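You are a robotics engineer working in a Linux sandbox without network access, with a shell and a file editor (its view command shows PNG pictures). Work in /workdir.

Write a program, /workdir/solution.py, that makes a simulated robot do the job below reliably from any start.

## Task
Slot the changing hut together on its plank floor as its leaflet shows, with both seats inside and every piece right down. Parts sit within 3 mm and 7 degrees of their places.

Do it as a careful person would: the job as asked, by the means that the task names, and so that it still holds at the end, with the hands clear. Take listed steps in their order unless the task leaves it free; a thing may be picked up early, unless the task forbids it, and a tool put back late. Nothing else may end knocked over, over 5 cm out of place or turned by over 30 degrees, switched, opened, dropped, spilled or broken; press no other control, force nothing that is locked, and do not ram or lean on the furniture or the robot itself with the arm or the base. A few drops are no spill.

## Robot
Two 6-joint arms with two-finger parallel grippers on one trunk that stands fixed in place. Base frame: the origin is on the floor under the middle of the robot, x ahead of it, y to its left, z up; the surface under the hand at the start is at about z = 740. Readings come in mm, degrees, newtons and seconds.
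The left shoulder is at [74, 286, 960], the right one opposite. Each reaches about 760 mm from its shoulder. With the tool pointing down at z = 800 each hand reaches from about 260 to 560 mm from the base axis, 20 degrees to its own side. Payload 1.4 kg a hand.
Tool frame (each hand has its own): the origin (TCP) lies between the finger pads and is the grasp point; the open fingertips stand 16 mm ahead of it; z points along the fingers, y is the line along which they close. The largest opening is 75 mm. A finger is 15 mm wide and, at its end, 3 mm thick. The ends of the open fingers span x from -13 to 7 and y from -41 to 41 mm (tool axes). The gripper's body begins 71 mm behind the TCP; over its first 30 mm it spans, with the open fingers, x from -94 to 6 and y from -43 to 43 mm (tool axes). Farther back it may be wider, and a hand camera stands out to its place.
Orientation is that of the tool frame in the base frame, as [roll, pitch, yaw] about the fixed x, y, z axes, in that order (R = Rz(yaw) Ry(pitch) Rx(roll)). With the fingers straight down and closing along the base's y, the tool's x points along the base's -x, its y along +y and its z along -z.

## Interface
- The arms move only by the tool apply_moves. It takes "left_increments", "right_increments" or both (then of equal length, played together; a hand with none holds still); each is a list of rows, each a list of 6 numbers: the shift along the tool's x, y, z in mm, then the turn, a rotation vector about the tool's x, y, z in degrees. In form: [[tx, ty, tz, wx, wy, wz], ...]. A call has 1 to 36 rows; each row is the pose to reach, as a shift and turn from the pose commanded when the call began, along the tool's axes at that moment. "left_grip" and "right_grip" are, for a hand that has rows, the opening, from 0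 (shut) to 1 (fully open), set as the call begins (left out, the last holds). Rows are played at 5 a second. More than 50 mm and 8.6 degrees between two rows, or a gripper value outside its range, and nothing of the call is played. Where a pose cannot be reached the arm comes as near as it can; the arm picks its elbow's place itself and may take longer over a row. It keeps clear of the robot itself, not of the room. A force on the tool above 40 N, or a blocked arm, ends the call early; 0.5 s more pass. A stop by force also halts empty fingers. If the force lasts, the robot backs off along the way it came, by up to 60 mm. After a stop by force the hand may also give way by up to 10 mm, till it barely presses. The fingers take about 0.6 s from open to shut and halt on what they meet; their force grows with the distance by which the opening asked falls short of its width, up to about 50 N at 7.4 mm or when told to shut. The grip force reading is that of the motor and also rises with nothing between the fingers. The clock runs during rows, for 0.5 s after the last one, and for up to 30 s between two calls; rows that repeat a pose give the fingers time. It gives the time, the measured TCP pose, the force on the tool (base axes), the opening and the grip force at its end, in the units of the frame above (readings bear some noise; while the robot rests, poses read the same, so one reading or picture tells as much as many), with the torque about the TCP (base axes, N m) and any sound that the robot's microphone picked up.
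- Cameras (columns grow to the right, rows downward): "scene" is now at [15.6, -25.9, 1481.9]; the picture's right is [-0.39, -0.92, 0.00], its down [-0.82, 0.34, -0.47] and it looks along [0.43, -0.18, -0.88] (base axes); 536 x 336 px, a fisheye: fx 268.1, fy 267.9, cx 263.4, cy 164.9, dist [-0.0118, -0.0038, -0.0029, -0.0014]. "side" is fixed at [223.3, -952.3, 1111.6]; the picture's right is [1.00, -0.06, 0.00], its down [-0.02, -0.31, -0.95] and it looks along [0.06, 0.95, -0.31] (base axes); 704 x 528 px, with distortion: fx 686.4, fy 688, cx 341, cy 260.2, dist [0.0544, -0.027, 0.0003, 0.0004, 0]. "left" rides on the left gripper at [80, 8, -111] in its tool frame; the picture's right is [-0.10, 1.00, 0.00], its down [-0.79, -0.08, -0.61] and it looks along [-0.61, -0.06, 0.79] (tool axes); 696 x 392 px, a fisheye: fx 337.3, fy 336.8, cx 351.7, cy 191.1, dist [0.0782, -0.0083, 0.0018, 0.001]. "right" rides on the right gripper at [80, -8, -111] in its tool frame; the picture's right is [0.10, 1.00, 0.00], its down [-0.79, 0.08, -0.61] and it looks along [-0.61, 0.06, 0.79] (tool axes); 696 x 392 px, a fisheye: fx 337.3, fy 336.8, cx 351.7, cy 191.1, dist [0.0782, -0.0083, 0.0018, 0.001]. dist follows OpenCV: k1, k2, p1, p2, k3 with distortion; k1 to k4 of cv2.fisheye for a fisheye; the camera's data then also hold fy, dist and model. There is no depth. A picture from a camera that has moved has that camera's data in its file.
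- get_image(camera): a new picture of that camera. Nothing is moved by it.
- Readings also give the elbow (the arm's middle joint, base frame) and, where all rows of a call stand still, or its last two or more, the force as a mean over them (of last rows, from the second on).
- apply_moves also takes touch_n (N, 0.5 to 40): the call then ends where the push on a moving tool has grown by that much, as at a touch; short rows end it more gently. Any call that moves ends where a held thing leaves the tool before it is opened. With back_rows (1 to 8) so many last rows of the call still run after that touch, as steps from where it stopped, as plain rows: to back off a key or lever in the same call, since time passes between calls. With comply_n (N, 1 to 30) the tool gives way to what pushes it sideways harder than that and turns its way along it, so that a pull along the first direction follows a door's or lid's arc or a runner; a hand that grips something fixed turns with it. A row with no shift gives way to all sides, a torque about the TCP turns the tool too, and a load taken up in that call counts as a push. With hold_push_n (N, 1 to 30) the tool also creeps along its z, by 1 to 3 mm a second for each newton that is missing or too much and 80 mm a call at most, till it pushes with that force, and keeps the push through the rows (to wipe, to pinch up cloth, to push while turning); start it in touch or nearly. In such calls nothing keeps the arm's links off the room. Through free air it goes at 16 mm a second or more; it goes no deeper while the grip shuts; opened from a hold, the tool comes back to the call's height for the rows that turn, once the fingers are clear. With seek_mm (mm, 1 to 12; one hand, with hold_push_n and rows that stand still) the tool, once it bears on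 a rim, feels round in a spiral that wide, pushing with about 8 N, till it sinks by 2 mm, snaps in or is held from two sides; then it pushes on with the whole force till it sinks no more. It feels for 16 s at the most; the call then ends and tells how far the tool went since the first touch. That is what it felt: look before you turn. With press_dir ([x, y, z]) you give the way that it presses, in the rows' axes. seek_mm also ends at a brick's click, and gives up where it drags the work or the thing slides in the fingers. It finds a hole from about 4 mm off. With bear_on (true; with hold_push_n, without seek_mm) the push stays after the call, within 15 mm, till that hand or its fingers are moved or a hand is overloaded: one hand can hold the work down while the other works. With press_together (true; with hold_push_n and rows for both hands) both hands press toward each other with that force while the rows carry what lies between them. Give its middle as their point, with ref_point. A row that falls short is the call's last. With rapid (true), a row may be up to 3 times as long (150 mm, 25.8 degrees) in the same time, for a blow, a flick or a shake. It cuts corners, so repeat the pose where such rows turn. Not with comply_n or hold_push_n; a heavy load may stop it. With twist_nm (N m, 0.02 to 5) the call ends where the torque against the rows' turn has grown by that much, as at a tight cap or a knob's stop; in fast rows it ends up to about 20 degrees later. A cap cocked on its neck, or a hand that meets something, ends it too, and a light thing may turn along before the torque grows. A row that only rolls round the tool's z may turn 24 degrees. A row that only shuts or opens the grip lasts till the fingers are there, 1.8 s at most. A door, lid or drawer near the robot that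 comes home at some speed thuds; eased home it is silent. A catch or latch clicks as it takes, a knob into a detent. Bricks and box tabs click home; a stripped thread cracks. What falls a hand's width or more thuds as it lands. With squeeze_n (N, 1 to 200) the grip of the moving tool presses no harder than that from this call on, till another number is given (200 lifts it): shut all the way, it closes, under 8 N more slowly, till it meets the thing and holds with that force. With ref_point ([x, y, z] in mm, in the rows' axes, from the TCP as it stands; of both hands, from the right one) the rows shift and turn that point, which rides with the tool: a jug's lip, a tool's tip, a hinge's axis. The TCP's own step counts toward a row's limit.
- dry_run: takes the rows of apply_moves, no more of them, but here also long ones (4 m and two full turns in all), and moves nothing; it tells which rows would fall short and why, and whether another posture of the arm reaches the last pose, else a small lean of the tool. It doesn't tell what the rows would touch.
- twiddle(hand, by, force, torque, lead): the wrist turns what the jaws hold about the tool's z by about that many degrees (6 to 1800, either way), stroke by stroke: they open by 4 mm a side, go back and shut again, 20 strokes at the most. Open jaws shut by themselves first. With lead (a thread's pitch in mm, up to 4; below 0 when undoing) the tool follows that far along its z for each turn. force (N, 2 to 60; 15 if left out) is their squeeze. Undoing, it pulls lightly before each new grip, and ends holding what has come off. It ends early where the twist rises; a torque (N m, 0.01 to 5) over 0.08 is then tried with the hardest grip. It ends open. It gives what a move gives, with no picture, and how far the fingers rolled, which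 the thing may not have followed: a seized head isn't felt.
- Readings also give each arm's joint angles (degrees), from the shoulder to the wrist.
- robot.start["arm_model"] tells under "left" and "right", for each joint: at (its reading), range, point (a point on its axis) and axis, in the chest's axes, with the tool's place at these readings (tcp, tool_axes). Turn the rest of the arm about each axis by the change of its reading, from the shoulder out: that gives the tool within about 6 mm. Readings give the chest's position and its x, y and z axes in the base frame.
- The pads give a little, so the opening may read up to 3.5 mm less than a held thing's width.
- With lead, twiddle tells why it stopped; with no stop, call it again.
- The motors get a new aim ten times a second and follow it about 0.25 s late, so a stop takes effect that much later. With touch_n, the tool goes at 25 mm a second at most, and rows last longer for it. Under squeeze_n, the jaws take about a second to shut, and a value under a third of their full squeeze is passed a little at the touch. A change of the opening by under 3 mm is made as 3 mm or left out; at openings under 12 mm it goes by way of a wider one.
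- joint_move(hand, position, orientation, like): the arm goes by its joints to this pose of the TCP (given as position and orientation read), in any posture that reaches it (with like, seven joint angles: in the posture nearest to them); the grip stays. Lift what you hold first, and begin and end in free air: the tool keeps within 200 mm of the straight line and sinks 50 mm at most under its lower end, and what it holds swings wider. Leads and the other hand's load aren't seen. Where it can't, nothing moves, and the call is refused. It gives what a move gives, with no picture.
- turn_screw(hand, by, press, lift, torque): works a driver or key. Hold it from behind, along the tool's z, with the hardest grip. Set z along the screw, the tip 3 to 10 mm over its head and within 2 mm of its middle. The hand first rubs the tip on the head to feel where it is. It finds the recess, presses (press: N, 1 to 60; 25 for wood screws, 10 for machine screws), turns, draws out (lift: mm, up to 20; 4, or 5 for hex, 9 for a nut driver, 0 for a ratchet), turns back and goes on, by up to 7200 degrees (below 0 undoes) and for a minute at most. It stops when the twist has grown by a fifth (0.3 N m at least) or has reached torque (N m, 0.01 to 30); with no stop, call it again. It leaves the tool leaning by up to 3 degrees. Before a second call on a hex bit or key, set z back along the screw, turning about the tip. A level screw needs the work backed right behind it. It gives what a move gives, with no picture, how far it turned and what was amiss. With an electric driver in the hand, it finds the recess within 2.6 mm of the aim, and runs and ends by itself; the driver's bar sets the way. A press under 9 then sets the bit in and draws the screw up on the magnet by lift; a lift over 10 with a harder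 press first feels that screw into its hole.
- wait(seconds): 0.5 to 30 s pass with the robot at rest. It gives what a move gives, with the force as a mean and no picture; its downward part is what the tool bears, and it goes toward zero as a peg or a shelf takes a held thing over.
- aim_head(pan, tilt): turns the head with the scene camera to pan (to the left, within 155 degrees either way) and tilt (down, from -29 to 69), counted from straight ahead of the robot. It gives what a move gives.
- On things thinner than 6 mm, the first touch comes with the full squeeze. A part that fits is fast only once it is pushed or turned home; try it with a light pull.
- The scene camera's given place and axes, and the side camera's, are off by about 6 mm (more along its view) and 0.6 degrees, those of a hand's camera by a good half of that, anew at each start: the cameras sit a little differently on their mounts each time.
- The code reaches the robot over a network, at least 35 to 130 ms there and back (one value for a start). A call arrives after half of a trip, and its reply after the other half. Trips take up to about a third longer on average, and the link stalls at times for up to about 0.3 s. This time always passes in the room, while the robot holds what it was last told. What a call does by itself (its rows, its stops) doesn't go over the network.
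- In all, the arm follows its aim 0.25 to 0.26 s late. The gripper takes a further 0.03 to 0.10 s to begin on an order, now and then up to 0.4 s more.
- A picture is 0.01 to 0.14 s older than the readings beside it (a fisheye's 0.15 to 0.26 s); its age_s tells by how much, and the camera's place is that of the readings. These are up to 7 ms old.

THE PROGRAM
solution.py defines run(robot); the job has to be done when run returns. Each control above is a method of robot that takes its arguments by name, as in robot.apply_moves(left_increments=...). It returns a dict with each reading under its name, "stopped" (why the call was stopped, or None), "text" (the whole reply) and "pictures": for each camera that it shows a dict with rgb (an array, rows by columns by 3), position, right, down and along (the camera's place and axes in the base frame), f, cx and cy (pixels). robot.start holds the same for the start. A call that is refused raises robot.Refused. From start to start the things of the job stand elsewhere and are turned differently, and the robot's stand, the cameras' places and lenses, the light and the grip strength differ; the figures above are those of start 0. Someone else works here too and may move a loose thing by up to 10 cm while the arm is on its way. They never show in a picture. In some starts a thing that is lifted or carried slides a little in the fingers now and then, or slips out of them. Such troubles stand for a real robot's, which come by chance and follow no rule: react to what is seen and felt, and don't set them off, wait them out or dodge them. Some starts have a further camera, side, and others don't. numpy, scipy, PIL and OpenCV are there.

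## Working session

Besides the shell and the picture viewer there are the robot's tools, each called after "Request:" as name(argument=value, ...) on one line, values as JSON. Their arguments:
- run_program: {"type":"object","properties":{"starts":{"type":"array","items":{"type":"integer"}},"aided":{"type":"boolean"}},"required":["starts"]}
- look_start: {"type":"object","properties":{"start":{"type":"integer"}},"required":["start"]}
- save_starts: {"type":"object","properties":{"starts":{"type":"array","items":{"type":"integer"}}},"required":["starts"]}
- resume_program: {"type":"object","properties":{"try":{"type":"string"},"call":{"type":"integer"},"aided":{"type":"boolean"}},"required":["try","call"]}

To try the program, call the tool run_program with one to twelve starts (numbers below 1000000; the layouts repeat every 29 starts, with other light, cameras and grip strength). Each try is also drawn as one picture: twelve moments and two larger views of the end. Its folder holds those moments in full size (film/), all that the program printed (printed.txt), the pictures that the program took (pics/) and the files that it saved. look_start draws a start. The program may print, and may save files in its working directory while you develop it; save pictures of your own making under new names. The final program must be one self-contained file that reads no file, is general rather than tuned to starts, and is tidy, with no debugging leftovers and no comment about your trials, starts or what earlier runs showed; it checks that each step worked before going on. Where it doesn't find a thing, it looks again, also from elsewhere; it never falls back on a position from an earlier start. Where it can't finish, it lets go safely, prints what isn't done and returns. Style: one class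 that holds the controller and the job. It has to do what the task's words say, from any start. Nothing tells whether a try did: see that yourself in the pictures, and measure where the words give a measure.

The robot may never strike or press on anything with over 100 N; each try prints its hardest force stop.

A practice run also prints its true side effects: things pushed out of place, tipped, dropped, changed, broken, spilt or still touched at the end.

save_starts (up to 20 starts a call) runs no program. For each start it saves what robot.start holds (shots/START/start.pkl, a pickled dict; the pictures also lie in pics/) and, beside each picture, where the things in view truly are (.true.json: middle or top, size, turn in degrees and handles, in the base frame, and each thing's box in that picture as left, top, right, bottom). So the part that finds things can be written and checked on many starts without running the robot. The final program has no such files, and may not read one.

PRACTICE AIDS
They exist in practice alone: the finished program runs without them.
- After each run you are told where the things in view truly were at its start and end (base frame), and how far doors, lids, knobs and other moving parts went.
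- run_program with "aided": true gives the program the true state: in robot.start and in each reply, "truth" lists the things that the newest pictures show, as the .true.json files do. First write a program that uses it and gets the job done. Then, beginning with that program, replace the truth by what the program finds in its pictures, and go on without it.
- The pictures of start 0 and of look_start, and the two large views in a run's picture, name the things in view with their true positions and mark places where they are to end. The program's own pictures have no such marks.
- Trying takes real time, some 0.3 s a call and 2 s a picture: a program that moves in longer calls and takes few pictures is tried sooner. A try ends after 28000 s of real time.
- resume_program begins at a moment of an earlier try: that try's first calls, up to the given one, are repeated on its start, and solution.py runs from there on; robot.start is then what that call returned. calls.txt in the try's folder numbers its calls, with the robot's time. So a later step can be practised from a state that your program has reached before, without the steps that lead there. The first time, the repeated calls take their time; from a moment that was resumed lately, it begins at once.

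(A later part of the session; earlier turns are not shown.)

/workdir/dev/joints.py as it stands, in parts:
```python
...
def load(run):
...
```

Request:
run_program(starts=[25,3,15,0])

```text
start 25: the program crashed; ended at 496 s after 216 calls; force stops 0; side effects: hut front is still touched; picture: runs/013_start25/film.png
truly, at the start (base frame, mm): cabin seat middle [287.0, -145.0, 760.0], turned 93.0 degrees; cabin seat middle [266.0, -336.0, 760.0], turned -91.0 degrees; striped gable middle [470.0, 140.0, 809.0], turned 0.0 degrees; striped gable middle [470.0, 190.0, 809.0], turned 0.0 degrees; striped gable middle [470.0, 240.0, 809.0], turned 0.0 degrees; plain cabin wall middle [525.0, -275.0, 787.0], turned -90.0 degrees; doorway wall middle [478.0, -275.0, 787.0], turned -90.0 degrees; pink cabin door middle [355.0, 140.0, 783.0], turned 0.0 degrees; purple cabin door middle [355.0, 190.0, 783.0], turned 0.0 degrees; picket fence middle [275.0, 150.0, 772.0], turned -90.0 degrees; picket fence middle [275.0, 240.0, 772.0], turned -90.0 degrees; cabin roof middle [372.0, -275.0, 776.0], turned -90.0 degrees; pennant flag middle [355.0, 275.0, 779.0], turned 90.0 degrees; plank floor middle [410.0, -30.0, 754.0], turned -90.0 degrees; hut work board middle [390.0, -30.0, 750.0], turned -90.0 degrees; changing hut leaflet middle [714.0, 39.0, 873.0], turned -98.0 degrees
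truly, at the end (base frame, mm): cabin seat middle [460.0, 5.0, 765.0], turned 89.0 degrees; cabin seat middle [460.0, -64.0, 765.0], turned -90.0 degrees; striped gable middle [440.0, -100.0, 811.0], turned 0.0 degrees; striped gable middle [440.0, -30.0, 811.0], turned 0.0 degrees; striped gable middle [440.0, 40.0, 811.0], turned 0.0 degrees; plain cabin wall middle [480.0, -30.0, 800.0], turned -90.0 degrees; doorway wall middle [400.0, -24.0, 854.0], turned -90.0 degrees; pink cabin door middle [355.0, 140.0, 783.0], turned 0.0 degrees; purple cabin door middle [355.0, 190.0, 783.0], turned 0.0 degrees; picket fence middle [275.0, 150.0, 772.0], turned -90.0 degrees; picket fence middle [275.0, 240.0, 772.0], turned -90.0 degrees; cabin roof middle [372.0, -275.0, 776.0], turned -90.0 degrees; pennant flag middle [355.0, 276.0, 778.0], turned 90.0 degrees; plank floor middle [410.0, -30.0, 754.0], turned -90.0 degrees; hut work board middle [390.0, -30.0, 750.0], turned -90.0 degrees; changing hut leaflet middle [714.0, 39.0, 873.0], turned -98.0 degrees
The doorway wall: it does not sink home.
The doorway wall: the right arm has no clear way.
The doorway wall: the right arm has no clear way.
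The doorway wall: the right arm has no clear way.
The doorway wall: the right arm has no clear way.
The doorway wall: the right arm has no clear way.
The doorway wall: the right arm has no clear way.
The doorway wall: the right arm has no clear way.
The doorway wall: the right arm has no clear way.
The doorway wall: the right arm has no clear way.
Not done: doorway wall, purple door, pink door, fence, fence, roof, flag (the doorway wall would not go in).
Traceback (most recent call last):
  File "solution.py", line 1404, in run
    (globals().get("dev_run") or HutBuilder.build)(b)
    ~~~~~~~~~~~~~~~~~~~~~~~~~~~~~~~~~~~~~~~~~~~~~~^^^
  File "solution.py", line 404, in build
    self.travel(arm, PARKED)
    ~~~~~~~~~~~^^^^^^^^^^^^^
  File "solution.py", line 730, in travel
    raise Trouble(f"the {arm.name} arm has no clear way")
<run_path>.Trouble: the right arm has no clear way

start 3: the program crashed; ended at 466 s after 201 calls; force stops 0; side effects: hut back is still touched; picture: runs/013_start3/film.png
truly, at the start (base frame, mm): cabin seat middle [336.0, -223.0, 760.0], turned -64.0 degrees; cabin seat middle [343.0, -365.0, 760.0], turned 106.0 degrees; striped gable middle [570.0, 140.0, 809.0], turned 0.0 degrees; striped gable middle [570.0, 190.0, 809.0], turned 0.0 degrees; striped gable middle [570.0, 240.0, 809.0], turned 0.0 degrees; plain cabin wall middle [625.0, -275.0, 787.0], turned -90.0 degrees; doorway wall middle [578.0, -275.0, 787.0], turned -90.0 degrees; pink cabin door middle [455.0, 140.0, 783.0], turned 0.0 degrees; purple cabin door middle [455.0, 190.0, 783.0], turned 0.0 degrees; picket fence middle [375.0, 150.0, 772.0], turned -90.0 degrees; picket fence middle [375.0, 240.0, 772.0], turned -90.0 degrees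; cabin roof middle [472.0, -275.0, 776.0], turned -90.0 degrees; pennant flag middle [455.0, 275.0, 779.0], turned 90.0 degrees; plank floor middle [510.0, -30.0, 754.0], turned -90.0 degrees; hut work board middle [490.0, -30.0, 750.0], turned -90.0 degrees
truly, at the end (base frame, mm): cabin seat middle [558.0, 3.0, 765.0], turned -91.0 degrees; cabin seat middle [557.0, -67.0, 765.0], turned 89.0 degrees; striped gable middle [537.0, -96.0, 811.0], turned -1.0 degrees; striped gable middle [538.0, -37.0, 811.0], turned -1.0 degrees; striped gable middle [538.0, 39.0, 811.0], turned -1.0 degrees; plain cabin wall middle [578.0, -32.0, 847.0], turned -91.0 degrees; doorway wall middle [572.0, -277.0, 787.0], turned -91.0 degrees; pink cabin door middle [453.0, 139.0, 783.0], turned -1.0 degrees; purple cabin door middle [454.0, 189.0, 783.0], turned -1.0 degrees; picket fence middle [373.0, 150.0, 772.0], turned -91.0 degrees; picket fence middle [374.0, 240.0, 772.0], turned -91.0 degrees; cabin roof middle [466.0, -276.0, 776.0], turned -91.0 degrees; pennant flag middle [455.0, 275.0, 778.0], turned 89.0 degrees; plank floor middle [507.0, -32.0, 754.0], turned -91.0 degrees; hut work board middle [487.0, -32.0, 750.0], turned -91.0 degrees; changing hut leaflet middle [791.0, 37.0, 873.0], turned -86.0 degrees
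The plain wall: it does not sink home.
The plain wall: the right arm has no clear way.
The plain wall: the right arm has no clear way.
The plain wall: the right arm has no clear way.
The plain wall: the right arm has no clear way.
The plain wall: the right arm has no clear way.
The plain wall: the right arm has no clear way.
The plain wall: the right arm has no clear way.
The plain wall: the right arm has no clear way.
The plain wall: the right arm has no clear way.
Not done: plain wall, doorway wall, purple door, pink door, fence, fence, roof, flag (the plain wall would not go in).
Traceback (most recent call last):
  File "solution.py", line 1404, in run
    (globals().get("dev_run") or HutBuilder.build)(b)
    ~~~~~~~~~~~~~~~~~~~~~~~~~~~~~~~~~~~~~~~~~~~~~~^^^
  File "solution.py", line 404, in build
    self.travel(arm, PARKED)
    ~~~~~~~~~~~^^^^^^^^^^^^^
  File "solution.py", line 730, in travel
    raise Trouble(f"the {arm.name} arm has no clear way")
<run_path>.Trouble: the right arm has no clear way

start 15: the program ran to its end; ended at 91 s after 45 calls; force stops 0; side effects: none; picture: runs/013_start15/film.png
truly, at the start (base frame, mm): cabin seat middle [216.0, -116.0, 760.0], turned 113.0 degrees; cabin seat middle [190.0, -243.0, 760.0], turned 16.0 degrees; striped gable middle [420.0, 190.0, 809.0], turned 0.0 degrees; striped gable middle [420.0, 240.0, 809.0], turned 0.0 degrees; striped gable middle [420.0, 290.0, 809.0], turned 0.0 degrees; plain cabin wall middle [475.0, -225.0, 787.0], turned -90.0 degrees; doorway wall middle [428.0, -225.0, 787.0], turned -90.0 degrees; pink cabin door middle [305.0, 190.0, 783.0], turned 0.0 degrees; purple cabin door middle [305.0, 240.0, 783.0], turned 0.0 degrees; picket fence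 middle [225.0, 200.0, 772.0], turned -90.0 degrees; picket fence middle [225.0, 290.0, 772.0], turned -90.0 degrees; cabin roof middle [322.0, -225.0, 776.0], turned -90.0 degrees; pennant flag middle [305.0, 325.0, 779.0], turned 90.0 degrees; plank floor middle [360.0, 20.0, 754.0], turned -90.0 degrees; hut work board middle [340.0, 20.0, 750.0], turned -90.0 degrees; changing hut leaflet middle [630.0, -30.0, 873.0], turned -85.0 degrees
truly, at the end (base frame, mm): cabin seat middle [216.0, -116.0, 760.0], turned 113.0 degrees; cabin seat middle [190.0, -243.0, 760.0], turned 16.0 degrees; striped gable middle [420.0, 190.0, 809.0], turned 0.0 degrees; striped gable middle [420.0, 240.0, 809.0], turned 0.0 degrees; striped gable middle [420.0, 290.0, 809.0], turned 0.0 degrees; plain cabin wall middle [475.0, -225.0, 787.0], turned -90.0 degrees; doorway wall middle [428.0, -225.0, 787.0], turned -90.0 degrees; pink cabin door middle [305.0, 190.0, 783.0], turned 0.0 degrees; purple cabin door middle [305.0, 240.0, 783.0], turned 0.0 degrees; picket fence middle [225.0, 200.0, 772.0], turned -90.0 degrees; picket fence middle [225.0, 290.0, 772.0], turned -90.0 degrees; cabin roof middle [322.0, -225.0, 776.0], turned -90.0 degrees; pennant flag middle [305.0, 325.0, 779.0], turned 90.0 degrees; tower staircase middle [475.0, -500.0, 775.0], turned -90.0 degrees; slide tower middle [475.0, -580.0, 781.0], turned -90.0 degrees; striped lifebuoy middle [425.0, -645.0, 746.0], turned -90.0 degrees
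The seat: the left arm stopped short (out of reach).
The seat: the left arm stopped short (out of reach).
The seat: the left arm stopped short (out of reach).
The seat: the left arm stopped short (out of reach).
The seat: the left arm stopped short (out of reach).
The seat: the left arm stopped short (out of reach).
The seat: the left arm stopped short (out of reach).
The seat: the left arm stopped short (out of reach).
The seat: the left arm stopped short (out of reach).
The seat: the left arm stopped short (out of reach).
Not done: seat, seat, gable, gable, gable, plain wall, doorway wall, purple door, pink door, fence, fence, roof, flag (the seat would not go in).

start 0: the program ran to its end; ended at 455 s after 185 calls; force stops 0; side effects: none; picture: runs/013_start0/film.png
truly, at the start (base frame, mm): cabin seat middle [229.0, -201.0, 760.0], turned -138.0 degrees; cabin seat middle [215.0, -405.0, 760.0], turned -90.0 degrees; striped gable middle [420.0, 40.0, 809.0], turned 0.0 degrees; striped gable middle [420.0, 90.0, 809.0], turned 0.0 degrees; striped gable middle [420.0, 140.0, 809.0], turned 0.0 degrees; plain cabin wall middle [475.0, -375.0, 787.0], turned -90.0 degrees; doorway wall middle [428.0, -375.0, 787.0], turned -90.0 degrees; pink cabin door middle [305.0, 40.0, 783.0], turned 0.0 degrees; purple cabin door middle [305.0, 90.0, 783.0], turned 0.0 degrees; picket fence middle [225.0, 50.0, 772.0], turned -90.0 degrees; picket fence middle [225.0, 140.0, 772.0], turned -90.0 degrees; cabin roof middle [322.0, -375.0, 776.0], turned -90.0 degrees; pennant flag middle [305.0, 175.0, 779.0], turned 90.0 degrees; hut work board middle [340.0, -130.0, 750.0], turned -90.0 degrees; plank floor middle [360.0, -130.0, 754.0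], turned -90.0 degrees; changing hut leaflet middle [660.0, -63.0, 873.0], turned -83.0 degrees
truly, at the end (base frame, mm): cabin seat middle [410.0, -95.0, 765.0], turned -91.0 degrees; cabin seat middle [410.0, -165.0, 765.0], turned -90.0 degrees; striped gable middle [390.0, -200.0, 811.0], turned 0.0 degrees; striped gable middle [390.0, -130.0, 811.0], turned 0.0 degrees; striped gable middle [390.0, -60.0, 811.0], turned 0.0 degrees; plain cabin wall middle [430.0, -130.0, 800.0], turned -90.0 degrees; doorway wall middle [350.0, -131.0, 800.0], turned -90.0 degrees; pink cabin door middle [305.0, 40.0, 783.0], turned 0.0 degrees; purple cabin door middle [305.0, 90.0, 783.0], turned 0.0 degrees; picket fence middle [225.0, 50.0, 772.0], turned -90.0 degrees; picket fence middle [225.0, 140.0, 772.0], turned -90.0 degrees; cabin roof middle [322.0, -375.0, 776.0], turned -90.0 degrees; pennant flag middle [305.0, 176.0, 778.0], turned 90.0 degrees; plank floor middle [360.0, -130.0, 754.0], turned -90.0 degrees; tower staircase middle [475.0, -650.0, 775.0], turned -90.0 degrees; hut work board middle [340.0, -130.0, 750.0], turned -90.0 degrees
The purple door: the right arm has no clear way.
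The purple door: the right arm has no clear way.
The purple door: the right arm has no clear way.
The purple door: the right arm has no clear way.
The purple door: the right arm has no clear way.
The purple door: the right arm has no clear way.
The purple door: the right arm has no clear way.
The purple door: the right arm has no clear way.
The purple door: the right arm has no clear way.
The purple door: the right arm has no clear way.
Not done: purple door, pink door, fence, fence, roof, flag (the purple door would not go in).
```

```bash
cd /workdir; for s in 25 3; do echo "=== $s"; grep -E "PLAN|SINK|TROUBLE|END" runs/013_start$s/trace.txt | cut -c1-200 | head -40; done
```

```text
=== 25
[   26|  43] PLAN c13 seat right final=True cost 0.7 w20 from [-123.2 -114.6   14.2] y93 p20 r-0 to [50.0 35.0 20.0] y90 p20 r0 (0.8s)
[   81| 108]   SINK True
[   87| 121] PLAN c36 seat right final=True cost 0.0 w20 from [-143.9 -307.1   13.1] y90 p10 r0 to [ 50.0 -35.0  20.0] y90 p10 r0 (0.4s)
[  129| 176]   SINK False
[  140| 208]   SINK True
[  146| 221] PLAN c63 gable left final=True cost 2.0 w3 from [ 60.0 170.0  88.0] y0 p40 r0 to [ 30.0 -70.0  90.0] y0 p40 r0 (0.3s)
[  187| 287]   SINK True
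[  193| 300] PLAN c85 gable left final=True cost 1.3 w3 from [ 60.0 220.0  88.0] y0 p30 r0 to [30.0  0.0 90.0] y0 p30 r0 (0.1s)
[  228| 356]   SINK True
[  234| 372] PLAN c106 gable left final=True cost 0.0 w3 from [ 60.0 270.0  88.0] y0 p10 r0 to [30.0 70.0 90.0] y0 p10 r0 (0.0s)
[  277| 430]   SINK True
[  282| 446] PLAN c129 plain wall right final=True cost 2.5 w3 from [ 115.0 -275.0   53.0] y90 p30 r0 to [ 70.0 -30.0  66.0] y90 p30 r0 (5.5s)
[  345| 561]   SINK True
[  351| 577] PLAN c154 doorway wall right final=True cost 2.0 w3 from [  68.0 -225.0   60.0] y90 p10 r0 to [-10.0  20.0  73.0] y90 p10 r0 (3.6s)
[  401| 663]   SINK False
[  413| 705]   SINK False
[  424| 758]   SINK False
[  436| 809]   SINK False
[  447| 856]   SINK False
[  458| 904]   SINK False
[  470| 952]   SINK False
[  481|1008]   SINK False
[  483|1016] TROUBLE <run_path>.Trouble: it does not sink home
[  484|1019] TROUBLE <run_path>.Trouble: the right arm has no clear way
[  486|1022] TROUBLE <run_path>.Trouble: the right arm has no clear way
[  487|1024] TROUBLE <run_path>.Trouble: the right arm has no clear way
[  488|1027] TROUBLE <run_path>.Trouble: the right arm has no clear way
[  490|1030] TROUBLE <run_path>.Trouble: the right arm has no clear way
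[  491|1032] TROUBLE <run_path>.Trouble: the right arm has no clear way
[  492|1035] TROUBLE <run_path>.Trouble: the right arm has no clear way
[  494|1038] TROUBLE <run_path>.Trouble: the right arm has no clear way
[  495|1040] TROUBLE <run_path>.Trouble: the right arm has no clear way
[  496|1043] END rss 287
=== 3
[   24|  57] PLAN c13 seat right final=True cost 4.3 w46 from [-179.8 -195.3   21.9] y26 p30 r0 to [44.0 35.0 25.4] y-0 p30 r0 (2.4s)
[   81| 124]   SINK True
[   87| 137] PLAN c35 seat right final=True cost 4.3 w46 from [-173.0 -336.5   21.1] y16 p30 r0 to [ 44.0 -35.0  25.4] y-0 p30 r0 (2.0s)
[  131| 193]   SINK False
[  142| 227]   SINK True
[  147| 238] PLAN c62 gable left final=True cost 3.7 w3 from [ 45.0 170.0  78.0] y0 p50 r0 to [ 15.0 -70.0  80.0] y0 p50 r0 (0.5s)
[  195| 304]   SINK True
[  200| 315] PLAN c85 gable left final=True cost 2.7 w3 from [ 60.0 220.0  88.0] y0 p50 r0 to [30.0  0.0 90.0] y0 p50 r0 (0.3s)
[  244| 380]   SINK True
[  249| 391] PLAN c108 gable left final=True cost 1.3 w3 from [ 60.0 270.0  88.0] y0 p30 r0 to [30.0 70.0 90.0] y0 p30 r0 (0.1s)
[  295| 448]   SINK True
[  301| 469] PLAN c132 plain wall right final=True cost 7.0 w3 from [ 115.0 -195.0   67.0] y90 p50 r0 to [70.0 50.0 80.0] y90 p50 r0 (9.3s)
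[  350| 545]   SINK False
[  362| 584]   SINK False
[  381| 650]   SINK False
[  393| 695]   SINK False
[  406| 746]   SINK False
[  420| 805]   SINK False
[  435| 863]   SINK False
[  446| 902]   SINK False
[  448| 910] TROUBLE <run_path>.Trouble: it does not sink home
[  454| 929] TROUBLE <run_path>.Trouble: the right arm has no clear way
[  455| 933] TROUBLE <run_path>.Trouble: the right arm has no clear way
[  457| 937] TROUBLE <run_path>.Trouble: the right arm has no clear way
[  458| 941] TROUBLE <run_path>.Trouble: the right arm has no clear way
[  459| 945] TROUBLE <run_path>.Trouble: the right arm has no clear way
[  461| 949] TROUBLE <run_path>.Trouble: the right arm has no clear way
[  462| 953] TROUBLE <run_path>.Trouble: the right arm has no clear way
[  463| 957] TROUBLE <run_path>.Trouble: the right arm has no clear way
[  464| 961] TROUBLE <run_path>.Trouble: the right arm has no clear way
[  466| 965] END rss 279
```

```bash
cd /workdir; for s in 0 15; do echo "=== $s"; grep -E "PLAN|SINK|TROUBLE|END|!!" runs/013_start$s/trace.txt | cut -c1-250 | head -24; done
```

```text
=== 0
[   25|  51] PLAN c13 seat right final=True cost 0.7 w20 from [-131.2  -71.7   16.4] y42 p0 r0 to [50.0 35.0 20.0] y90 p-0 r0 (0.5s)
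[   71| 109]   SINK False
[   82| 143]   SINK True
[   88| 157] PLAN c39 seat right final=True cost 3.3 w46 from [-146.3 -274.9   22.0] y1 p5 r-0 to [ 49.0 -35.0  27.0] y0 p5 r0 (1.1s)
[  128| 215]   SINK True
[  134| 227] PLAN c60 gable right final=True cost 0.7 w3 from [ 60.0 170.0  88.0] y0 p20 r0 to [ 30.0 -70.0  90.0] y0 p20 r0 (0.1s)
[  171| 289]   SINK True
[  177| 308] PLAN c80 gable right final=True cost 1.3 w3 from [ 60.0 220.0  88.0] y0 p30 r0 to [30.0  0.0 90.0] y0 p30 r0 (0.2s)
[  225| 374]   SINK True
[  231| 391] PLAN c103 gable left final=True cost 0.7 w3 from [ 60.0 270.0  88.0] y0 p20 r0 to [30.0 70.0 90.0] y0 p20 r0 (0.1s)
[  264| 447]   SINK True
[  270| 463] PLAN c123 plain wall right final=True cost 2.0 w3 from [ 115.0 -265.0   60.0] y-90 p10 r0 to [ 70.0 -20.0  73.0] y-90 p10 r0 (3.6s)
[  333| 586]   SINK True
[  339| 603] PLAN c148 doorway wall right final=True cost 2.0 w3 from [  68.0 -225.0   60.0] y90 p10 r0 to [-10.0  20.0  73.0] y90 p10 r0 (4.6s)
[  404| 736]   SINK True
[  410| 750] PLAN c173 purple door right final=True cost 2.5 w3 from [-71.0 220.0  53.0] y0 p20 r0 to [-47.0 -53.0  55.0] y0 p20 r0 (1.1s)
[  414| 754] TROUBLE <run_path>.Trouble: the right arm has no clear way
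[  414| 755] PLAN c174 purple door right final=True cost 2.5 w3 from [-71.0 220.0  53.0] y0 p20 r0 to [-47.0 -53.0  55.0] y0 p20 r0 (1.2s)
[  417| 757] TROUBLE <run_path>.Trouble: the right arm has no clear way
[  417| 759] PLAN c175 purple door right final=True cost 2.5 w3 from [-71.0 220.0  53.0] y0 p20 r0 to [-47.0 -53.0  55.0] y0 p20 r0 (1.2s)
[  420| 762] TROUBLE <run_path>.Trouble: the right arm has no clear way
[  420| 763] PLAN c176 purple door right final=True cost 2.5 w3 from [-71.0 220.0  53.0] y0 p20 r0 to [-47.0 -53.0  55.0] y0 p20 r0 (1.2s)
[  423| 766] TROUBLE <run_path>.Trouble: the right arm has no clear way
[  423| 767] PLAN c177 purple door right final=True cost 2.5 w3 from [-71.0 220.0  53.0] y0 p20 r0 to [-47.0 -53.0  55.0] y0 p20 r0 (1.2s)
=== 15
[   24|  51] PLAN c13 seat left final=True cost 2.7 w46 from [-144.5 -135.9   16.0] y22 p0 r-0 to [50.0 35.0 21.0] y0 p-0 r-0 (3.1s)
[   40|  62]   !! 15 None ['left hand out of reach, approached as far as the arm can: row 11 (row 11: the arm would meet the other arm; short by 18.0 mm and 2.0 degrees)']
[   41|  62] TROUBLE <run_path>.Trouble: the left arm stopped short (out of reach)
[   41|  64] PLAN c16 seat left final=True cost 2.7 w46 from [-144.5 -135.9   16.0] y22 p0 r-0 to [50.0 35.0 21.0] y0 p-0 r-0 (1.6s)
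[   45|  68]   !! 18 None ['left hand out of reach, approached as far as the arm can: row 1 (row 1: the arm would meet the other arm; short by 9.0 mm and 1.0 degrees)']
[   46|  69] TROUBLE <run_path>.Trouble: the left arm stopped short (out of reach)
[   46|  70] PLAN c19 seat left final=True cost 2.7 w46 from [-144.5 -135.9   16.0] y22 p0 r-0 to [50.0 35.0 21.0] y0 p-0 r-0 (1.4s)
[   50|  73]   !! 21 None ['left hand out of reach, approached as far as the arm can: row 1 (row 1: the arm would meet the other arm; short by 8.0 mm and 1.0 degrees)']
[   50|  75] TROUBLE <run_path>.Trouble: the left arm stopped short (out of reach)
[   50|  76] PLAN c22 seat left final=True cost 2.7 w46 from [-144.5 -135.9   16.0] y22 p0 r-0 to [50.0 35.0 21.0] y0 p-0 r-0 (1.5s)
[   54|  80]   !! 24 None ['left hand out of reach, approached as far as the arm can: row 1 (row 1: the arm would meet the other arm; short by 9.0 mm and 1.0 degrees)']
[   55|  80] TROUBLE <run_path>.Trouble: the left arm stopped short (out of reach)
[   55|  82] PLAN c25 seat left final=True cost 2.7 w46 from [-144.5 -135.9   16.0] y22 p0 r-0 to [50.0 35.0 21.0] y0 p-0 r-0 (1.6s)
[   59|  85]   !! 27 None ['left hand out of reach, approached as far as the arm can: row 1 (row 1: the arm would meet the other arm; short by 9.0 mm and 1.0 degrees)']
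[   60|  86] TROUBLE <run_path>.Trouble: the left arm stopped short (out of reach)
[   60|  87] PLAN c28 seat left final=True cost 2.7 w46 from [-144.5 -135.9   16.0] y22 p0 r-0 to [50.0 35.0 21.0] y0 p-0 r-0 (1.5s)
[   63|  92]   !! 30 None ['left hand out of reach, approached as far as the arm can: row 1 (row 1: the arm would meet the other arm; short by 9.0 mm and 1.0 degrees)']
[   64|  92] TROUBLE <run_path>.Trouble: the left arm stopped short (out of reach)
[   64|  94] PLAN c31 seat left final=True cost 2.7 w46 from [-144.5 -135.9   16.0] y22 p0 r-0 to [50.0 35.0 21.0] y0 p-0 r-0 (1.5s)
[   68|  98]   !! 33 None ['left hand out of reach, approached as far as the arm can: row 1 (row 1: the arm would meet the other arm; short by 9.0 mm and 1.0 degrees)']
[   69|  99] TROUBLE <run_path>.Trouble: the left arm stopped short (out of reach)
[   69| 100] PLAN c34 seat left final=True cost 2.7 w46 from [-144.5 -135.9   16.0] y22 p0 r-0 to [50.0 35.0 21.0] y0 p-0 r-0 (1.6s)
[   73| 104]   !! 36 None ['left hand out of reach, approached as far as the arm can: row 1 (row 1: the arm would meet the other arm; short by 9.0 mm and 1.0 degrees)']
[   73| 105] TROUBLE <run_path>.Trouble: the left arm stopped short (out of reach)
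```

```bash
cd /workdir; awk '/PLAN.*doorway/{n++} n==1' runs/013_start25/trace.txt | cut -c1-250 | head -50; echo; awk '/PLAN.*plain/{n++} n==1' runs/013_start3/trace.txt | cut -c1-250 | head -48
```

```text
[  351| 577] PLAN c154 doorway wall right final=True cost 2.0 w3 from [  68.0 -225.0   60.0] y90 p10 r0 to [-10.0  20.0  73.0] y90 p10 r0 (3.6s)
[  351| 577]   vantage False (0.3s)
[  358| 581]   route right -> [  68.0 -235.4  119.1] y90 p10 r-0 top 140 (0.1s)
[  361| 585]   look#134 c157 r 0.99/487 [-0.4 -0.1  0.3  0.0 -0.1  0.1] | 0.84/107 moved [ 0.0 -0.0  0.2  0.1 -0.0  0.1] togoal [-245.0  -78.0  -12.8    0.1   -0.0    0.1]
[  367| 587]     glide c159 e87 off [0.2 0.4 1.7] F [-0.4  1.0  1.0]
[  370| 590]     shake c160 e87 off [-1.1 -0.9 -1.0] F [-1.4 -0.2  0.4]
[  372| 593]   shut c161 gap 2.3
[  374| 598]     glide c162 e85 off [-1.9  0.4 -5.9] F [ 6.2  0.6 -0.3] togoal [-244.8  -75.2    5.3    0.9    0.2    0.3]
[  374| 598]   route right -> [-10.0  19.5 169.0] y90 p10 r0 None (0.2s)
[  374| 598]   route left -> [-111.7  417.7  278.2] y21 p25 r2 top 278 (0.1s)
[  378| 605]   route right -> [-10.0  19.5 169.0] y90 p10 r0 top 241 (0.2s)
[  384| 616]   look#142 c166 l 0.99/250 [ 0.6  0.6 -1.6 -0.0  0.2 -0.1] r 0.95/693 [ 0.4  0.5  0.0 -0.1 -0.0  0.1] | 0.55/114 inhand [ 1.4  0.0 -0.6 -0.1 -0.1  0.1] togoal [-3.8  3.7 89.4  1.1  0.6  0.1]
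[  393| 639]     shake c168 e65 off [-0.3 -0.3  1.2] F [-1.4 -2.0  0.0] togoal [-0.3  0.2 65.2 -0.0 -0.0  0.0]
[  401| 663]     shake c170 e71 off [-1.1 -4.7 15.8] F [0.1 1.3 5.6] togoal [-6.2  0.0 42.3 -0.9  1.2 -0.1]
[  401| 663]   SINK False
[  403| 669]     glide c171 e69 off [-0.6 -1.3  1.5] F [-4.6 -4.1 -2.8] togoal [-1.5  0.1 51.8 -0.4  0.2 -0.0]
[  403| 671]   look#148 c173 l 0.99/250 [ 0.2 -0.0  0.0 -0.0 -0.0 -0.0] r 0.96/771 [-0.5  0.6 -0.6  0.1  0.0 -0.1] | 0.73/131 inhand [ 4.1 -0.2 -2.0  1.0  3.9 -0.3] togoal [-10.3  -1.0  55.4  -1.6   4.1   0.2]
[  413| 705]     shake c175 e72 off [-0.5  0.4 19.3] F [-2.7 -1.1  4.9] togoal [ 4.1 -0.3 45.1 -0.8 -0.6 -0.2]
[  413| 705]   SINK False
[  415| 716]     glide c176 e70 off [-0.4  0.7  0.0] F [-2.5 -1.5 -0.6] togoal [ 0.9 -0.3 53.0 -0.5 -0.2  0.3]
[  415| 719]   look#152 c178 l 0.99/254 [-0.7 -0.4 -0.1 -0.1  0.1 -0.0] r 0.97/687 [-0.5 -0.4 -0.2 -0.1  0.1 -0.0] | 0.68/125 inhand [-0.0  0.1  1.8  0.4  0.7 -0.2] togoal [ 0.8 -1.1 52.0 -0.9  0.6  0.4]
[  424| 758]     shake c180 e73 off [-0.1 -0.2 18.5] F [-1.3 -0.6  5.0] togoal [ 1.4 -0.9 44.2 -1.0 -0.6 -0.1]
[  424| 758]   SINK False
[  426| 768]     glide c181 e71 off [0.4 0.1 4.7] F [-5.0 -3.1 -1.7] togoal [ 0.5 -1.4 56.8 -0.8 -0.3  0.1]
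[  426| 771]   look#156 c183 l 1.00/255 [ 0.9  0.6 -0.3  0.1 -0.2 -0.0] r 0.97/665 [ 1.1 -0.0 -0.0  0.1 -0.2  0.1] | 0.81/136 inhand [-0.3  0.1  2.4  0.5  1.5 -0.2] togoal [-1.4 -2.1 54.9 -1.4  1.0  0.0]
[  436| 809]     shake c185 e74 off [ 0.9 -0.3 16.4] F [2.7 1.6 7.7] togoal [ 0.4 -1.9 42.3 -1.2 -0.4 -0.1]
[  436| 809]   SINK False
[  438| 819]     glide c186 e71 off [0.5 0.2 5.1] F [-5.3 -3.2 -1.4] togoal [ 0.7 -1.6 55.2 -0.8 -0.4  0.2]
[  438| 822]   look#160 c188 l 0.99/253 [-0.2 -0.3 -0.0 -0.0  0.1  0.0] r 0.96/640 [-0.5 -0.2 -0.3 -0.0  0.1 -0.1] | 0.67/129 inhand [ 0.8  0.0 -0.2 -0.1 -0.1  0.0] togoal [ 0.3 -1.7 55.6 -0.7 -0.4  0.3]
[  447| 856]     shake c190 e74 off [ 1.5 -0.5 17.0] F [-2.3 -1.7  5.1] togoal [ 0.0 -1.8 42.8 -1.4 -0.4 -0.1]
[  447| 856]   SINK False
[  449| 864]     glide c191 e71 off [0.3 0.6 8.4] F [-3.5 -2.9  1.0] togoal [ 1.2 -1.7 59.0 -1.0 -0.4  0.2]
[  449| 868]   look#164 c193 l 0.99/255 [ 0.1  0.1 -0.2 -0.0  0.0 -0.0] r 0.96/627 [ 0.2  0.0  0.1 -0.0  0.0  0.0] | 0.67/131 inhand [-1.0 -0.1 -0.1  0.1 -0.3  0.0] togoal [ 2.3 -1.8 59.1 -1.1 -0.7  0.1]
[  458| 904]     shake c195 e74 off [ 2.5  0.7 17.3] F [-2.4 -1.2  6.2] togoal [ 1.6 -1.8 43.0 -1.4 -0.7 -0.1]
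[  458| 904]   SINK False
[  460| 911]     glide c196 e70 off [ 1.0 -0.0  9.1] F [0.0 0.7 1.7] togoal [ 0.4 -2.5 60.0 -1.1 -0.4  0.1]
[  460| 915]   look#168 c198 l 0.99/260 [ 0.1  0.0 -0.0  0.0 -0.0 -0.0] r 0.96/642 [-0.3  0.5  0.2 -0.0 -0.1 -0.0] | 0.73/142 inhand [-0.3  0.0  0.7  0.0 -1.1  0.1] togoal [ 2.9 -1.9 58.9 -1.1 -1.5 -0.0]
[  470| 952]     shake c200 e73 off [ 2.4 -0.7 17.3] F [0.6 1.1 6.0] togoal [-1.8 -1.4 43.4 -1.6  0.2 -0.3]
[  470| 952]   SINK False
[  472| 961]     glide c201 e69 off [0.0 0.7 7.2] F [-5.5 -3.6  0.0] togoal [ 1.3 -1.5 58.4 -1.1 -0.5  0.1]
[  472| 964]   look#172 c203 l 1.00/257 [ 0.8  0.2 -0.2 -0.0 -0.1 -0.0] r 0.97/661 [-0.1 -0.4 -0.2  0.0 -0.1 -0.0] | 0.64/137 inhand [-1.1 -0.0 -2.3 -0.1 -1.6  0.2] togoal [ 3.9 -1.7 60.6 -1.0 -2.1 -0.1]
[  481|1008]     shake c205 e72 off [ 2.4 -2.0 16.2] F [1.0 1.2 6.0] togoal [-2.3 -1.4 42.4 -1.6  0.4 -0.1]
[  481|1008]   SINK False
[  483|1016]     glide c206 e68 off [0.4 0.1 7.9] F [-5.7 -5.2 -0.7] togoal [ 0.6 -1.8 58.1 -1.0 -0.4  0.3]
[  483|1016] TROUBLE <run_path>.Trouble: it does not sink home
[  484|1019]   shut c207 gap 2.3
[  484|1019]   route right -> [-10.0  22.9 169.2] y90 p13 r2 None (0.1s)
[  484|1019]   route left -> [-114.2  417.4  279.6] y21 p25 r2 top 280 (0.0s)
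[  484|1019]   route right -> [-10.0  22.9 169.2] y90 p13 r2 None (0.1s)
[  484|1019] TROUBLE <run_path>.Trouble: the right arm has no clear way

[  301| 469] PLAN c132 plain wall right final=True cost 7.0 w3 from [ 115.0 -195.0   67.0] y90 p50 r0 to [70.0 50.0 80.0] y90 p50 r0 (9.3s)
[  301| 470]   vantage [-81.6  44.6 180.9] y-20 p40 r0 (0.3s)
[  313| 477]   route right -> [ 114.8 -240.9  105.5] y92 p49 r-12 top 148 (0.0s)
[  318| 480]   route left -> [-81.6  44.6 180.9] y-20 p40 r0 top 181 (0.0s)
[  320| 484]   look#117 c137 r 0.97/187 [ 0.6  2.8  1.4  0.1 -0.2  0.3] | 0.77/223 moved [ 0.0  0.3  0.0  0.2  0.0 -0.1] togoal [-245.0  -44.7  -13.0    0.2    0.0   -0.1]
[  325| 487]     glide c139 e31 off [-1.5 -0.3 -3.8] F [ 0.3  0.8 -0.5]
[  329| 491]     shake c140 e31 off [-0.8 -0.3 -7.0] F [ 2.6  0.0 -2.0]
[  333| 498]     shake c141 e31 off [-0.2 -0.5 -1.4] F [-8.7  1.1 -0.3]
[  334| 501]   shut c142 gap 3.0
[  336| 507]     glide c143 e32 off [ -6.1  -2.3 -20.8] F [-5.6  0.7 -4.6] togoal [-251.0  -38.5   -7.4   -5.7    3.3   -1.7]
[  336| 507]   route right -> [ 65.0  45.8 180.7] y94 p52 r-7 top 181 (0.1s)
[  340| 521]   look#125 c146 l 0.95/388 [-1.1  2.3  2.5 -0.5 -0.1 -0.5] r 0.92/142 [ 0.4 -3.0  2.6 -0.5  0.4 -0.6] | 0.85/862 inhand [ 0.4 -0.0  0.6  0.3 -1.7  0.3] togoal [ 2.0 -8.7 82.4 -4.8 -3.3 -1.5]
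[  350| 545]     shake c148 e31 off [ 1.7  2.1 12.6] F [1.5 0.3 2.3] togoal [ 5.1 -5.4 75.8 -4.2 -3.0 -1.3]
[  350| 545]   SINK False
[  352| 549]     glide c149 e32 off [ -1.4  -0.8 -15.9] F [10.4  2.6  0.4] togoal [-1.7  3.4 68.3 -2.4 -1.4 -1.4]
[  352| 553]   look#129 c151 l 0.94/387 [-0.5  1.1  0.1  0.1  0.1  0.0] r 0.94/153 [-1.4 -1.1  0.7 -0.1 -0.2 -0.0] | 0.68/1026 inhand [-5.3 -0.0 -4.7 -0.0  0.4 -0.0] togoal [-0.7  2.6 76.2 -2.4 -1.3 -1.3]
[  362| 584]     shake c153 e31 off [ 2.4  1.9 17.0] F [-10.8  -3.8   1.1] togoal [ 0.7 -1.4 42.2 -1.5 -1.0 -0.3]
[  362| 584]   SINK False
[  364| 593]     glide c154 e30 off [ 0.6 -0.5 -1.9] F [-1.2 -1.0 -0.6] togoal [-0.6 -0.8 48.3 -1.6 -0.7 -0.5]
[  364| 597]   look#133 c156 l 0.92/388 [ 0.2 -1.1 -0.2 -0.1 -0.0 -0.0] r 0.84/108 [ 1.2  0.9 -1.6  0.1 -0.2  0.2] | 0.82/801 inhand [ 5.9  0.0  4.7 -0.0  1.6 -0.1] togoal [-4.6  0.2 42.1 -1.5  0.7 -0.6]
[  373| 624]     shake c158 e30 off [ 2.5  0.3 10.5] F [-12.3  -3.9  -0.9] togoal [-2.2 -0.9 36.4 -1.2 -0.3 -0.4]
[  381| 647]     shake c159 e37 off [ 0.8  4.4 40.4] F [-7.3 -3.1  7.3] togoal [ 5.2  0.5 32.4 -1.3 -2.5 -0.3]
[  381| 650]   look#137 c161 l 0.97/362 [ 0.5 -1.5 -0.2 -0.1 -0.1 -0.1] r 0.90/89 [-3.8 -0.9 -1.8  0.3 -0.1 -0.1] | 0.84/899 inhand [-0.5 -0.0  0.1 -0.0  1.9  0.1] togoal [ 3.8 -0.4 38.3 -1.5 -0.7 -0.5]
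[  381| 650]   SINK False
[  385| 661]     glide c162 e30 off [ 1.5  0.7 -4.2] F [11.3  3.6  2.1] togoal [ 1.0 -1.6 42.0 -0.7 -0.6 -0.2]
[  385| 664]   look#139 c164 l 0.97/368 [-0.0  0.1  0.0  0.0  0.0 -0.0] r 0.85/84 [ 2.2  3.3  2.0 -0.0  0.5 -0.1] | 0.85/900 inhand [-0.1  0.0 -0.0  0.0  0.1 -0.1] togoal [ 0.5  1.4 39.5 -0.9  0.0 -0.1]
[  393| 691]     shake c165 e39 off [ 0.8  6.2 28.6] F [7.4 3.3 8.1] togoal [ 5.4  0.5 21.3 -1.2 -1.5 -0.0]
[  393| 695]   look#141 c167 l 0.96/343 [ 0.3  0.6 -0.5  0.1 -0.0  0.0] r 0.88/85 [-3.2 -1.6 -0.4 -0.1 -0.1 -0.1] | 0.85/1031 inhand [-1.6 -0.1  1.3  0.2  8.0  0.2] togoal [-2.0 -0.9 31.9 -1.2  6.3 -0.3]
[  393| 695]   SINK False
[  397| 709]     glide c168 e45 off [-0.3  0.1 -2.9] F [-2.3  0.1 -0.6] togoal [-0.9  0.9 37.5  0.2  0.7 -0.3]
[  397| 712]   look#143 c170 l 0.97/364 [ 0.0 -1.0  0.4 -0.2 -0.0 -0.0] r? 0.97/38 [ 1.4 -1.1  1.8 -0.1  0.0 -0.2] | 0.86/1061 inhand [ 0.2  0.2 -0.8 -0.3  1.1 -0.2] togoal [-2.5 -0.7 36.6  0.1  1.8  0.2]
[  406| 742]     shake c171 e54 off [ 2.4  6.4 28.7] F [3.2 0.5 6.5] togoal [ 6.7 -1.2 21.4 -1.1 -1.6  0.2]
[  406| 746]   look#145 c173 l 0.97/366 [ 0.1  0.4 -0.4  0.1 -0.0  0.0] r? 0.95/38 [-3.1  0.2  0.1  0.1  0.1 -0.2] | 0.84/1152 inhand [-1.0 -0.0  0.7 -0.1  7.9  0.3] togoal [-1.8 -0.7 31.8 -1.0  6.4  0.1]
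[  406| 746]   SINK False
[  411| 762]     glide c174 e60 off [ 0.4  1.3 -0.0] F [4.4 0.6 0.6] togoal [ 1.0  0.1 39.9  0.3  0.2 -0.2]
[  411| 766]   look#147 c176 l 0.98/401 [ 0.2 -0.4  0.0 -0.1 -0.0 -0.0] r? 1.00/6 [ 1.6 -0.2  0.6  0.0  0.0 -0.1] | 0.84/1204 inhand [ 0.1  0.0  0.0  0.0  0.2 -0.2] togoal [ 0.6 -0.5 38.3 -0.1  0.5 -0.1]
[  420| 801]     shake c177 e64 off [ 2.1  6.1 43.2] F [-3.6 -2.0  9.9] togoal [ 9.0 -0.9 35.0 -0.9 -2.8  0.8]
[  420| 805]   look#149 c179 l 0.97/351 [ 0.2  1.0 -0.0  0.2 -0.0  0.0] r? 0.00/0 [-2.6 -1.2 -2.2  0.1 -0.4 -0.2] | 0.75/1143 inhand [-0.2 -0.1  0.2 -0.1  0.8  0.6] togoal [ 7.5 -1.5 38.6 -0.5 -2.4  0.7]
[  420| 805]   SINK False
[  425| 824]     glide c180 e62 off [-0.6  0.8 -0.1] F [5.4 1.0 0.0] togoal [ 1.6  0.7 46.0  0.3 -0.5  0.3]
[  425| 828]   look#151 c182 l 0.99/376 [-0.1  0.3  0.4  0.1  0.0  0.0] r? 0.00/0 [ 3.1 -0.6  1.4  0.2  0.4  0.0] | 0.87/1253 inhand [ 0.0  0.0 -0.1  0.1 -0.2 -0.2] togoal [ 1.5  0.0 42.8 -0.0 -0.3 -0.0]
[  435| 863]     shake c184 e64 off [ 1.8  1.2 12.7] F [-2.6 -0.5  2.8] togoal [-1.0  0.3 38.2 -0.7 -0.6 -0.1]
[  435| 863]   SINK False
[  437| 870]     glide c185 e61 off [ 0.0 -0.3  6.8] F [-0.7 -0.7  0.3] togoal [ 0.3 -0.5 52.8 -0.3 -0.4  0.1]
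[  437| 876]   look#155 c187 l 0.97/388 [ 0.2 -0.7 -0.2 -0.1 -0.1  0.0] r? 0.00/0 [ 0.2 -0.1 -1.3  0.1 -0.3  0.1] | 0.89/1328 inhand [-0.1  0.1  0.4  0.1  0.5 -0.2] togoal [-0.9 -0.6 53.1 -0.4 -0.2 -0.1]
[  446| 902]     shake c189 e63 off [ 2.7  1.0 12.4] F [-1.6  0.0  3.7] togoal [-1.2 -0.6 38.3 -0.6 -0.2 -0.2]
[  446| 902]   SINK False
[  448| 910]     glide c190 e61 off [ 0.4 -1.1  1.5] F [-7.8 -1.4 -0.9] togoal [-1.1 -0.5 47.8 -0.2 -0.1 -0.3]
```

View /workdir/runs/013_start25/film.png

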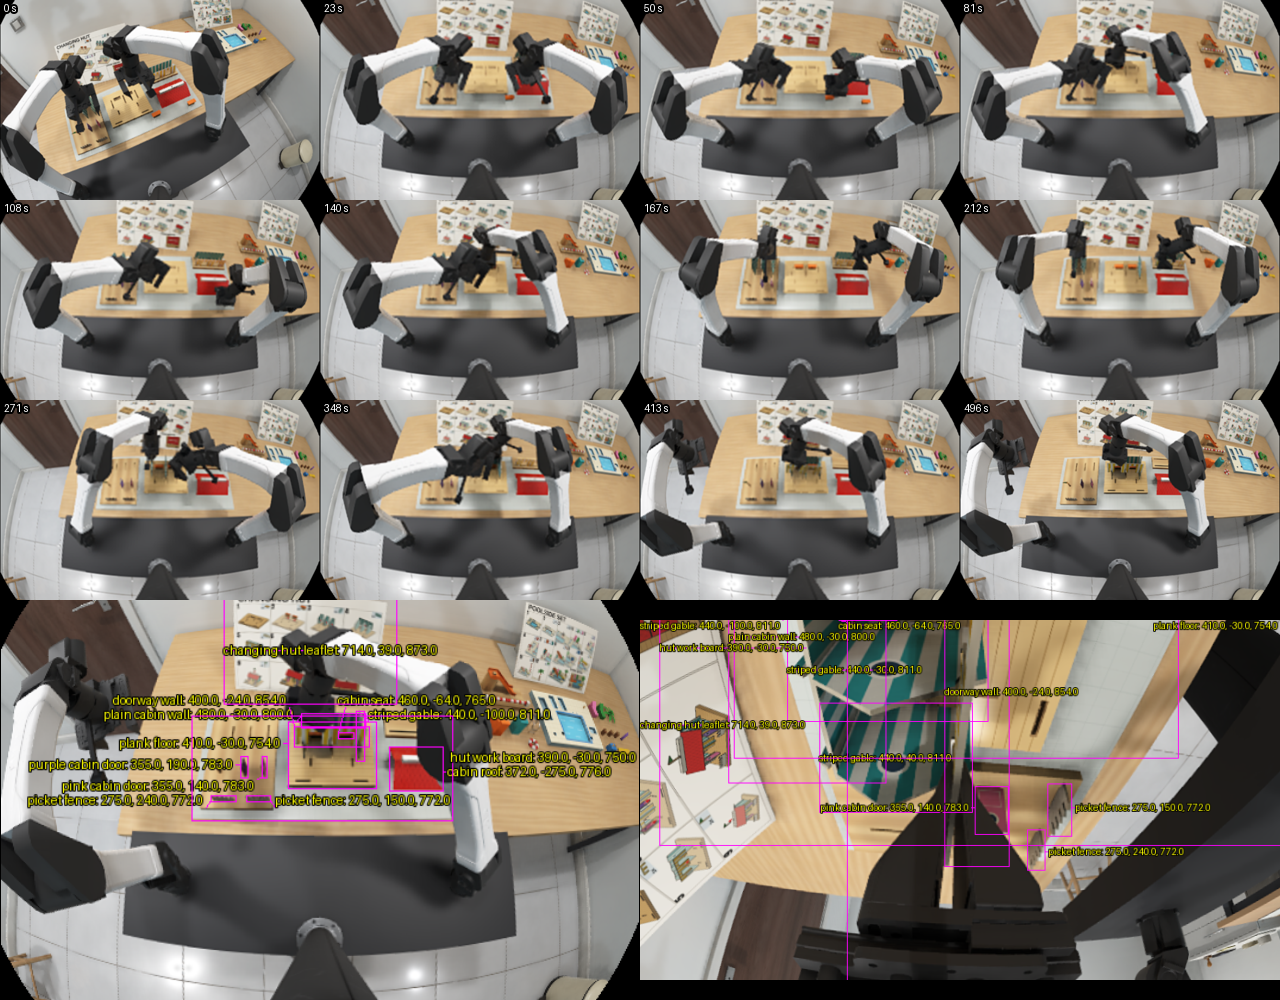

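```bash
cd /workdir; cat dev/e8.py; cat dev/e7.py | head -50; cat runs/012_start25/printed.txt | head -50 | cut -c1-200; cat dev/joints.py; python - <<'E'
import pickle,numpy as np
np.set_printoptions(precision=2,suppress=True,linewidth=200)
S=pickle.load(open('/workdir/shots/25/start.pkl','rb'))
m=S['arm_model']['right']
for k,v in m.items(): print(k,np.array(v))
E
```

```text
def dev_run(b):
    out=[]
    for arm in b.arms:
        b.follow(arm, list(np.linspace(arm.aim, PARKED, 20)), 28)
    arm=b.arms[0]; rng=np.random.default_rng(1)
    def rec(tag,q):
        r=_T.last; out.append((tag,q,arm.angles,np.array(r['left_wrist_force']),np.array(r['left_wrist_torque']),r['time']))
    def raw(rows,**k):
        r=b.robot.apply_moves(left_increments=rows,**k); b.read(arm,r); return r
    for q0 in ([49,50,45,64,109,45.],[49,40,65,54,109,45.],[49,30,85,44,109,45.],[49,10,120,30,109,45.]):
        q0=np.array(q0)
        b.follow(arm,list(np.linspace(arm.aim,q0,30)),28)
        b.settle(arm,q0,False); rec('settled',q0)
        for size in ((0,1e-6,1e-3,.03,.3) if q0[2]<50 else (.3,)):
            for i in range(10):
                raw([[0,0,size*(-1)**i,0,0,0]]*3); rec(f'e{q0[2]:.0f} tiny{size}',q0)
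        for i in range(8):
            q=q0+(0,0,0,0,0,.6*(-1)**i); b.play(arm,[q]*3); rec(f'e{q0[2]:.0f} roll',q0)
        if q0[2]<50:
            print(b.robot.dry_run(left_increments=[[0,0,.3,0,0,0],[0,0,1,0,0,0]])['text'][:400])
            for i in range(8):
                T=inv(b.base)@b.posture(arm,q0+(0,0,0,0,0,.6*(-1)**i)).read
                r=b.robot.joint_move(hand='left',position=T[:3,3].tolist(),orientation=Rotation.from_matrix(T[:3,:3]).as_euler('xyz',degrees=True).tolist())
                b.read(arm,r); rec('joint_move',q0); arm.aim=q0+(0,0,0,0,0,.6*(-1)**i)
    _pickle.dump(out,open('out.pkl','wb'))


def dev_run(b):
    out=[]
    for arm in b.arms:
        b.follow(arm, list(np.linspace(arm.aim, PARKED, 20)), 28)
    arm=b.arms[0]
    def rec(tag,q):
        r=_T.last; out.append((tag,q,arm.angles,np.array(r['left_wrist_force']),np.array(r['left_wrist_torque']),r['time']))
    q0=np.array([49,50,45,64,109,45.])
    b.follow(arm,list(np.linspace(arm.aim,q0,30)),28)
    b.settle(arm,q0,False); rec('settled',q0)
    for j in (1,2,3):
        for d in list(np.arange(0,.61,.1))+list(np.arange(.5,-.61,-.1))+list(np.arange(-.5,.01,.1)):
            q=q0+d*np.eye(6)[j]; b.play(arm,[q]*3); rec(f'small{j}',q)
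    for j in (1,2,3):
        for d in list(np.arange(0,2.61,.2))+list(np.arange(2.4,-2.61,-.2)):
            q=q0+d*np.eye(6)[j]; b.play(arm,[q]*2); rec(f'big{j}',q)
        b.settle(arm,q0,False); rec('settled',q0)
    for i in range(6):
        b.settle(arm,q0,False); rec('settled',q0)
        b.play(arm,[q0]*2); rec('after',q0)
    _pickle.dump(out,open('out.pkl','wb'))
every row is in reach
# joints.py RUN: per call, joint command path (IK of chained increments) vs measured
import sys,pickle
exec(open('/workdir/dev/final.py').read())
np.set_printoptions(precision=2, suppress=True, linewidth=220, floatmode="fixed")
def load(run):
    L=pickle.load(open(f'/workdir/runs/{run}/log.pkl','rb'))
    k=HutBuilder(Record(start=L['start'])); k.base=np.eye(4)
    out=[]
    for a in k.arms: a.low=a.low-30; a.high=a.high+30; a.cmd=k.posture(a,a.angles).read; a.q=a.angles
    for e in L['log']:
        if e['kind']!='call' or e['name']!='apply_moves': continue
        for a in k.arms:
            rows=e['args'].get(a.name+'_increments')
            if rows is None: continue
            before=a.angles; path=[a.q]
            for r in rows:
                T=a.cmd@frame(r[:3],r[3:]); path.append(k.solve(a,T,path[-1])[0])
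            a.cmd=T; a.q=path[-1]; k.read(a,e['r'])
            p=k.posture(a,a.angles)
            w=np.r_[e['r'][a.name+'_wrist_force'],np.array(e['r'][a.name+'_wrist_torque'])]
            tau=p.rates[:3].T@w[:3]*180/np.pi/1000+p.rates[3:].T@w[3:]
            out.append(dict(n=e['n'],arm=a.name,path=np.array(path),before=before,after=a.angles,tau=tau,t=e['r']['time'],loads=p.terms[3:,6:12].T@np.ones(3),gap=a.gap))
    return k,out
if __name__=='__main__':
    k,out=load(sys.argv[1])
    for o in out:
        if int(sys.argv[2])<=o['n']<=int(sys.argv[3]):
            P=o['path']
            print(o['n'],o['arm'][0],len(P)-1,'want',P[-1]-o['before'],'err',o['after']-P[-1],'tau',o['tau'])
    pickle.dump(out,open('/tmp/joints.pkl','wb'))
at [34.28 20.73  0.   83.66 75.58 90.1  33.48]
range [[-148.  173.]
 [ -88.  118.]
 [   0.    0.]
 [   2.  175.]
 [ -88.   88.]
 [   2.  178.]
 [-118.  118.]]
point [[  60.  -300.   -40.9]
 [  76.5 -288.7    0. ]
 [  76.5 -288.7    0. ]
 [ 153.7 -236.1  246.9]
 [ 362.1  -94.   244.2]
 [ 394.8  -71.8  170.2]
 [ 362.2  -94.   134.9]]
axis [[ 0.    0.    1.  ]
 [-0.56  0.83  0.  ]
 [ 0.    0.    0.  ]
 [-0.56  0.83  0.  ]
 [-0.56  0.83  0.  ]
 [-0.83 -0.56 -0.  ]
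 [ 0.   -0.   -1.  ]]
slides [False False False False False False False]
tcp [318.4 -94.8   3.8]
tool_axes [[-1.   -0.01 -0.  ]
 [-0.01  1.   -0.  ]
 [ 0.   -0.   -1.  ]]
```

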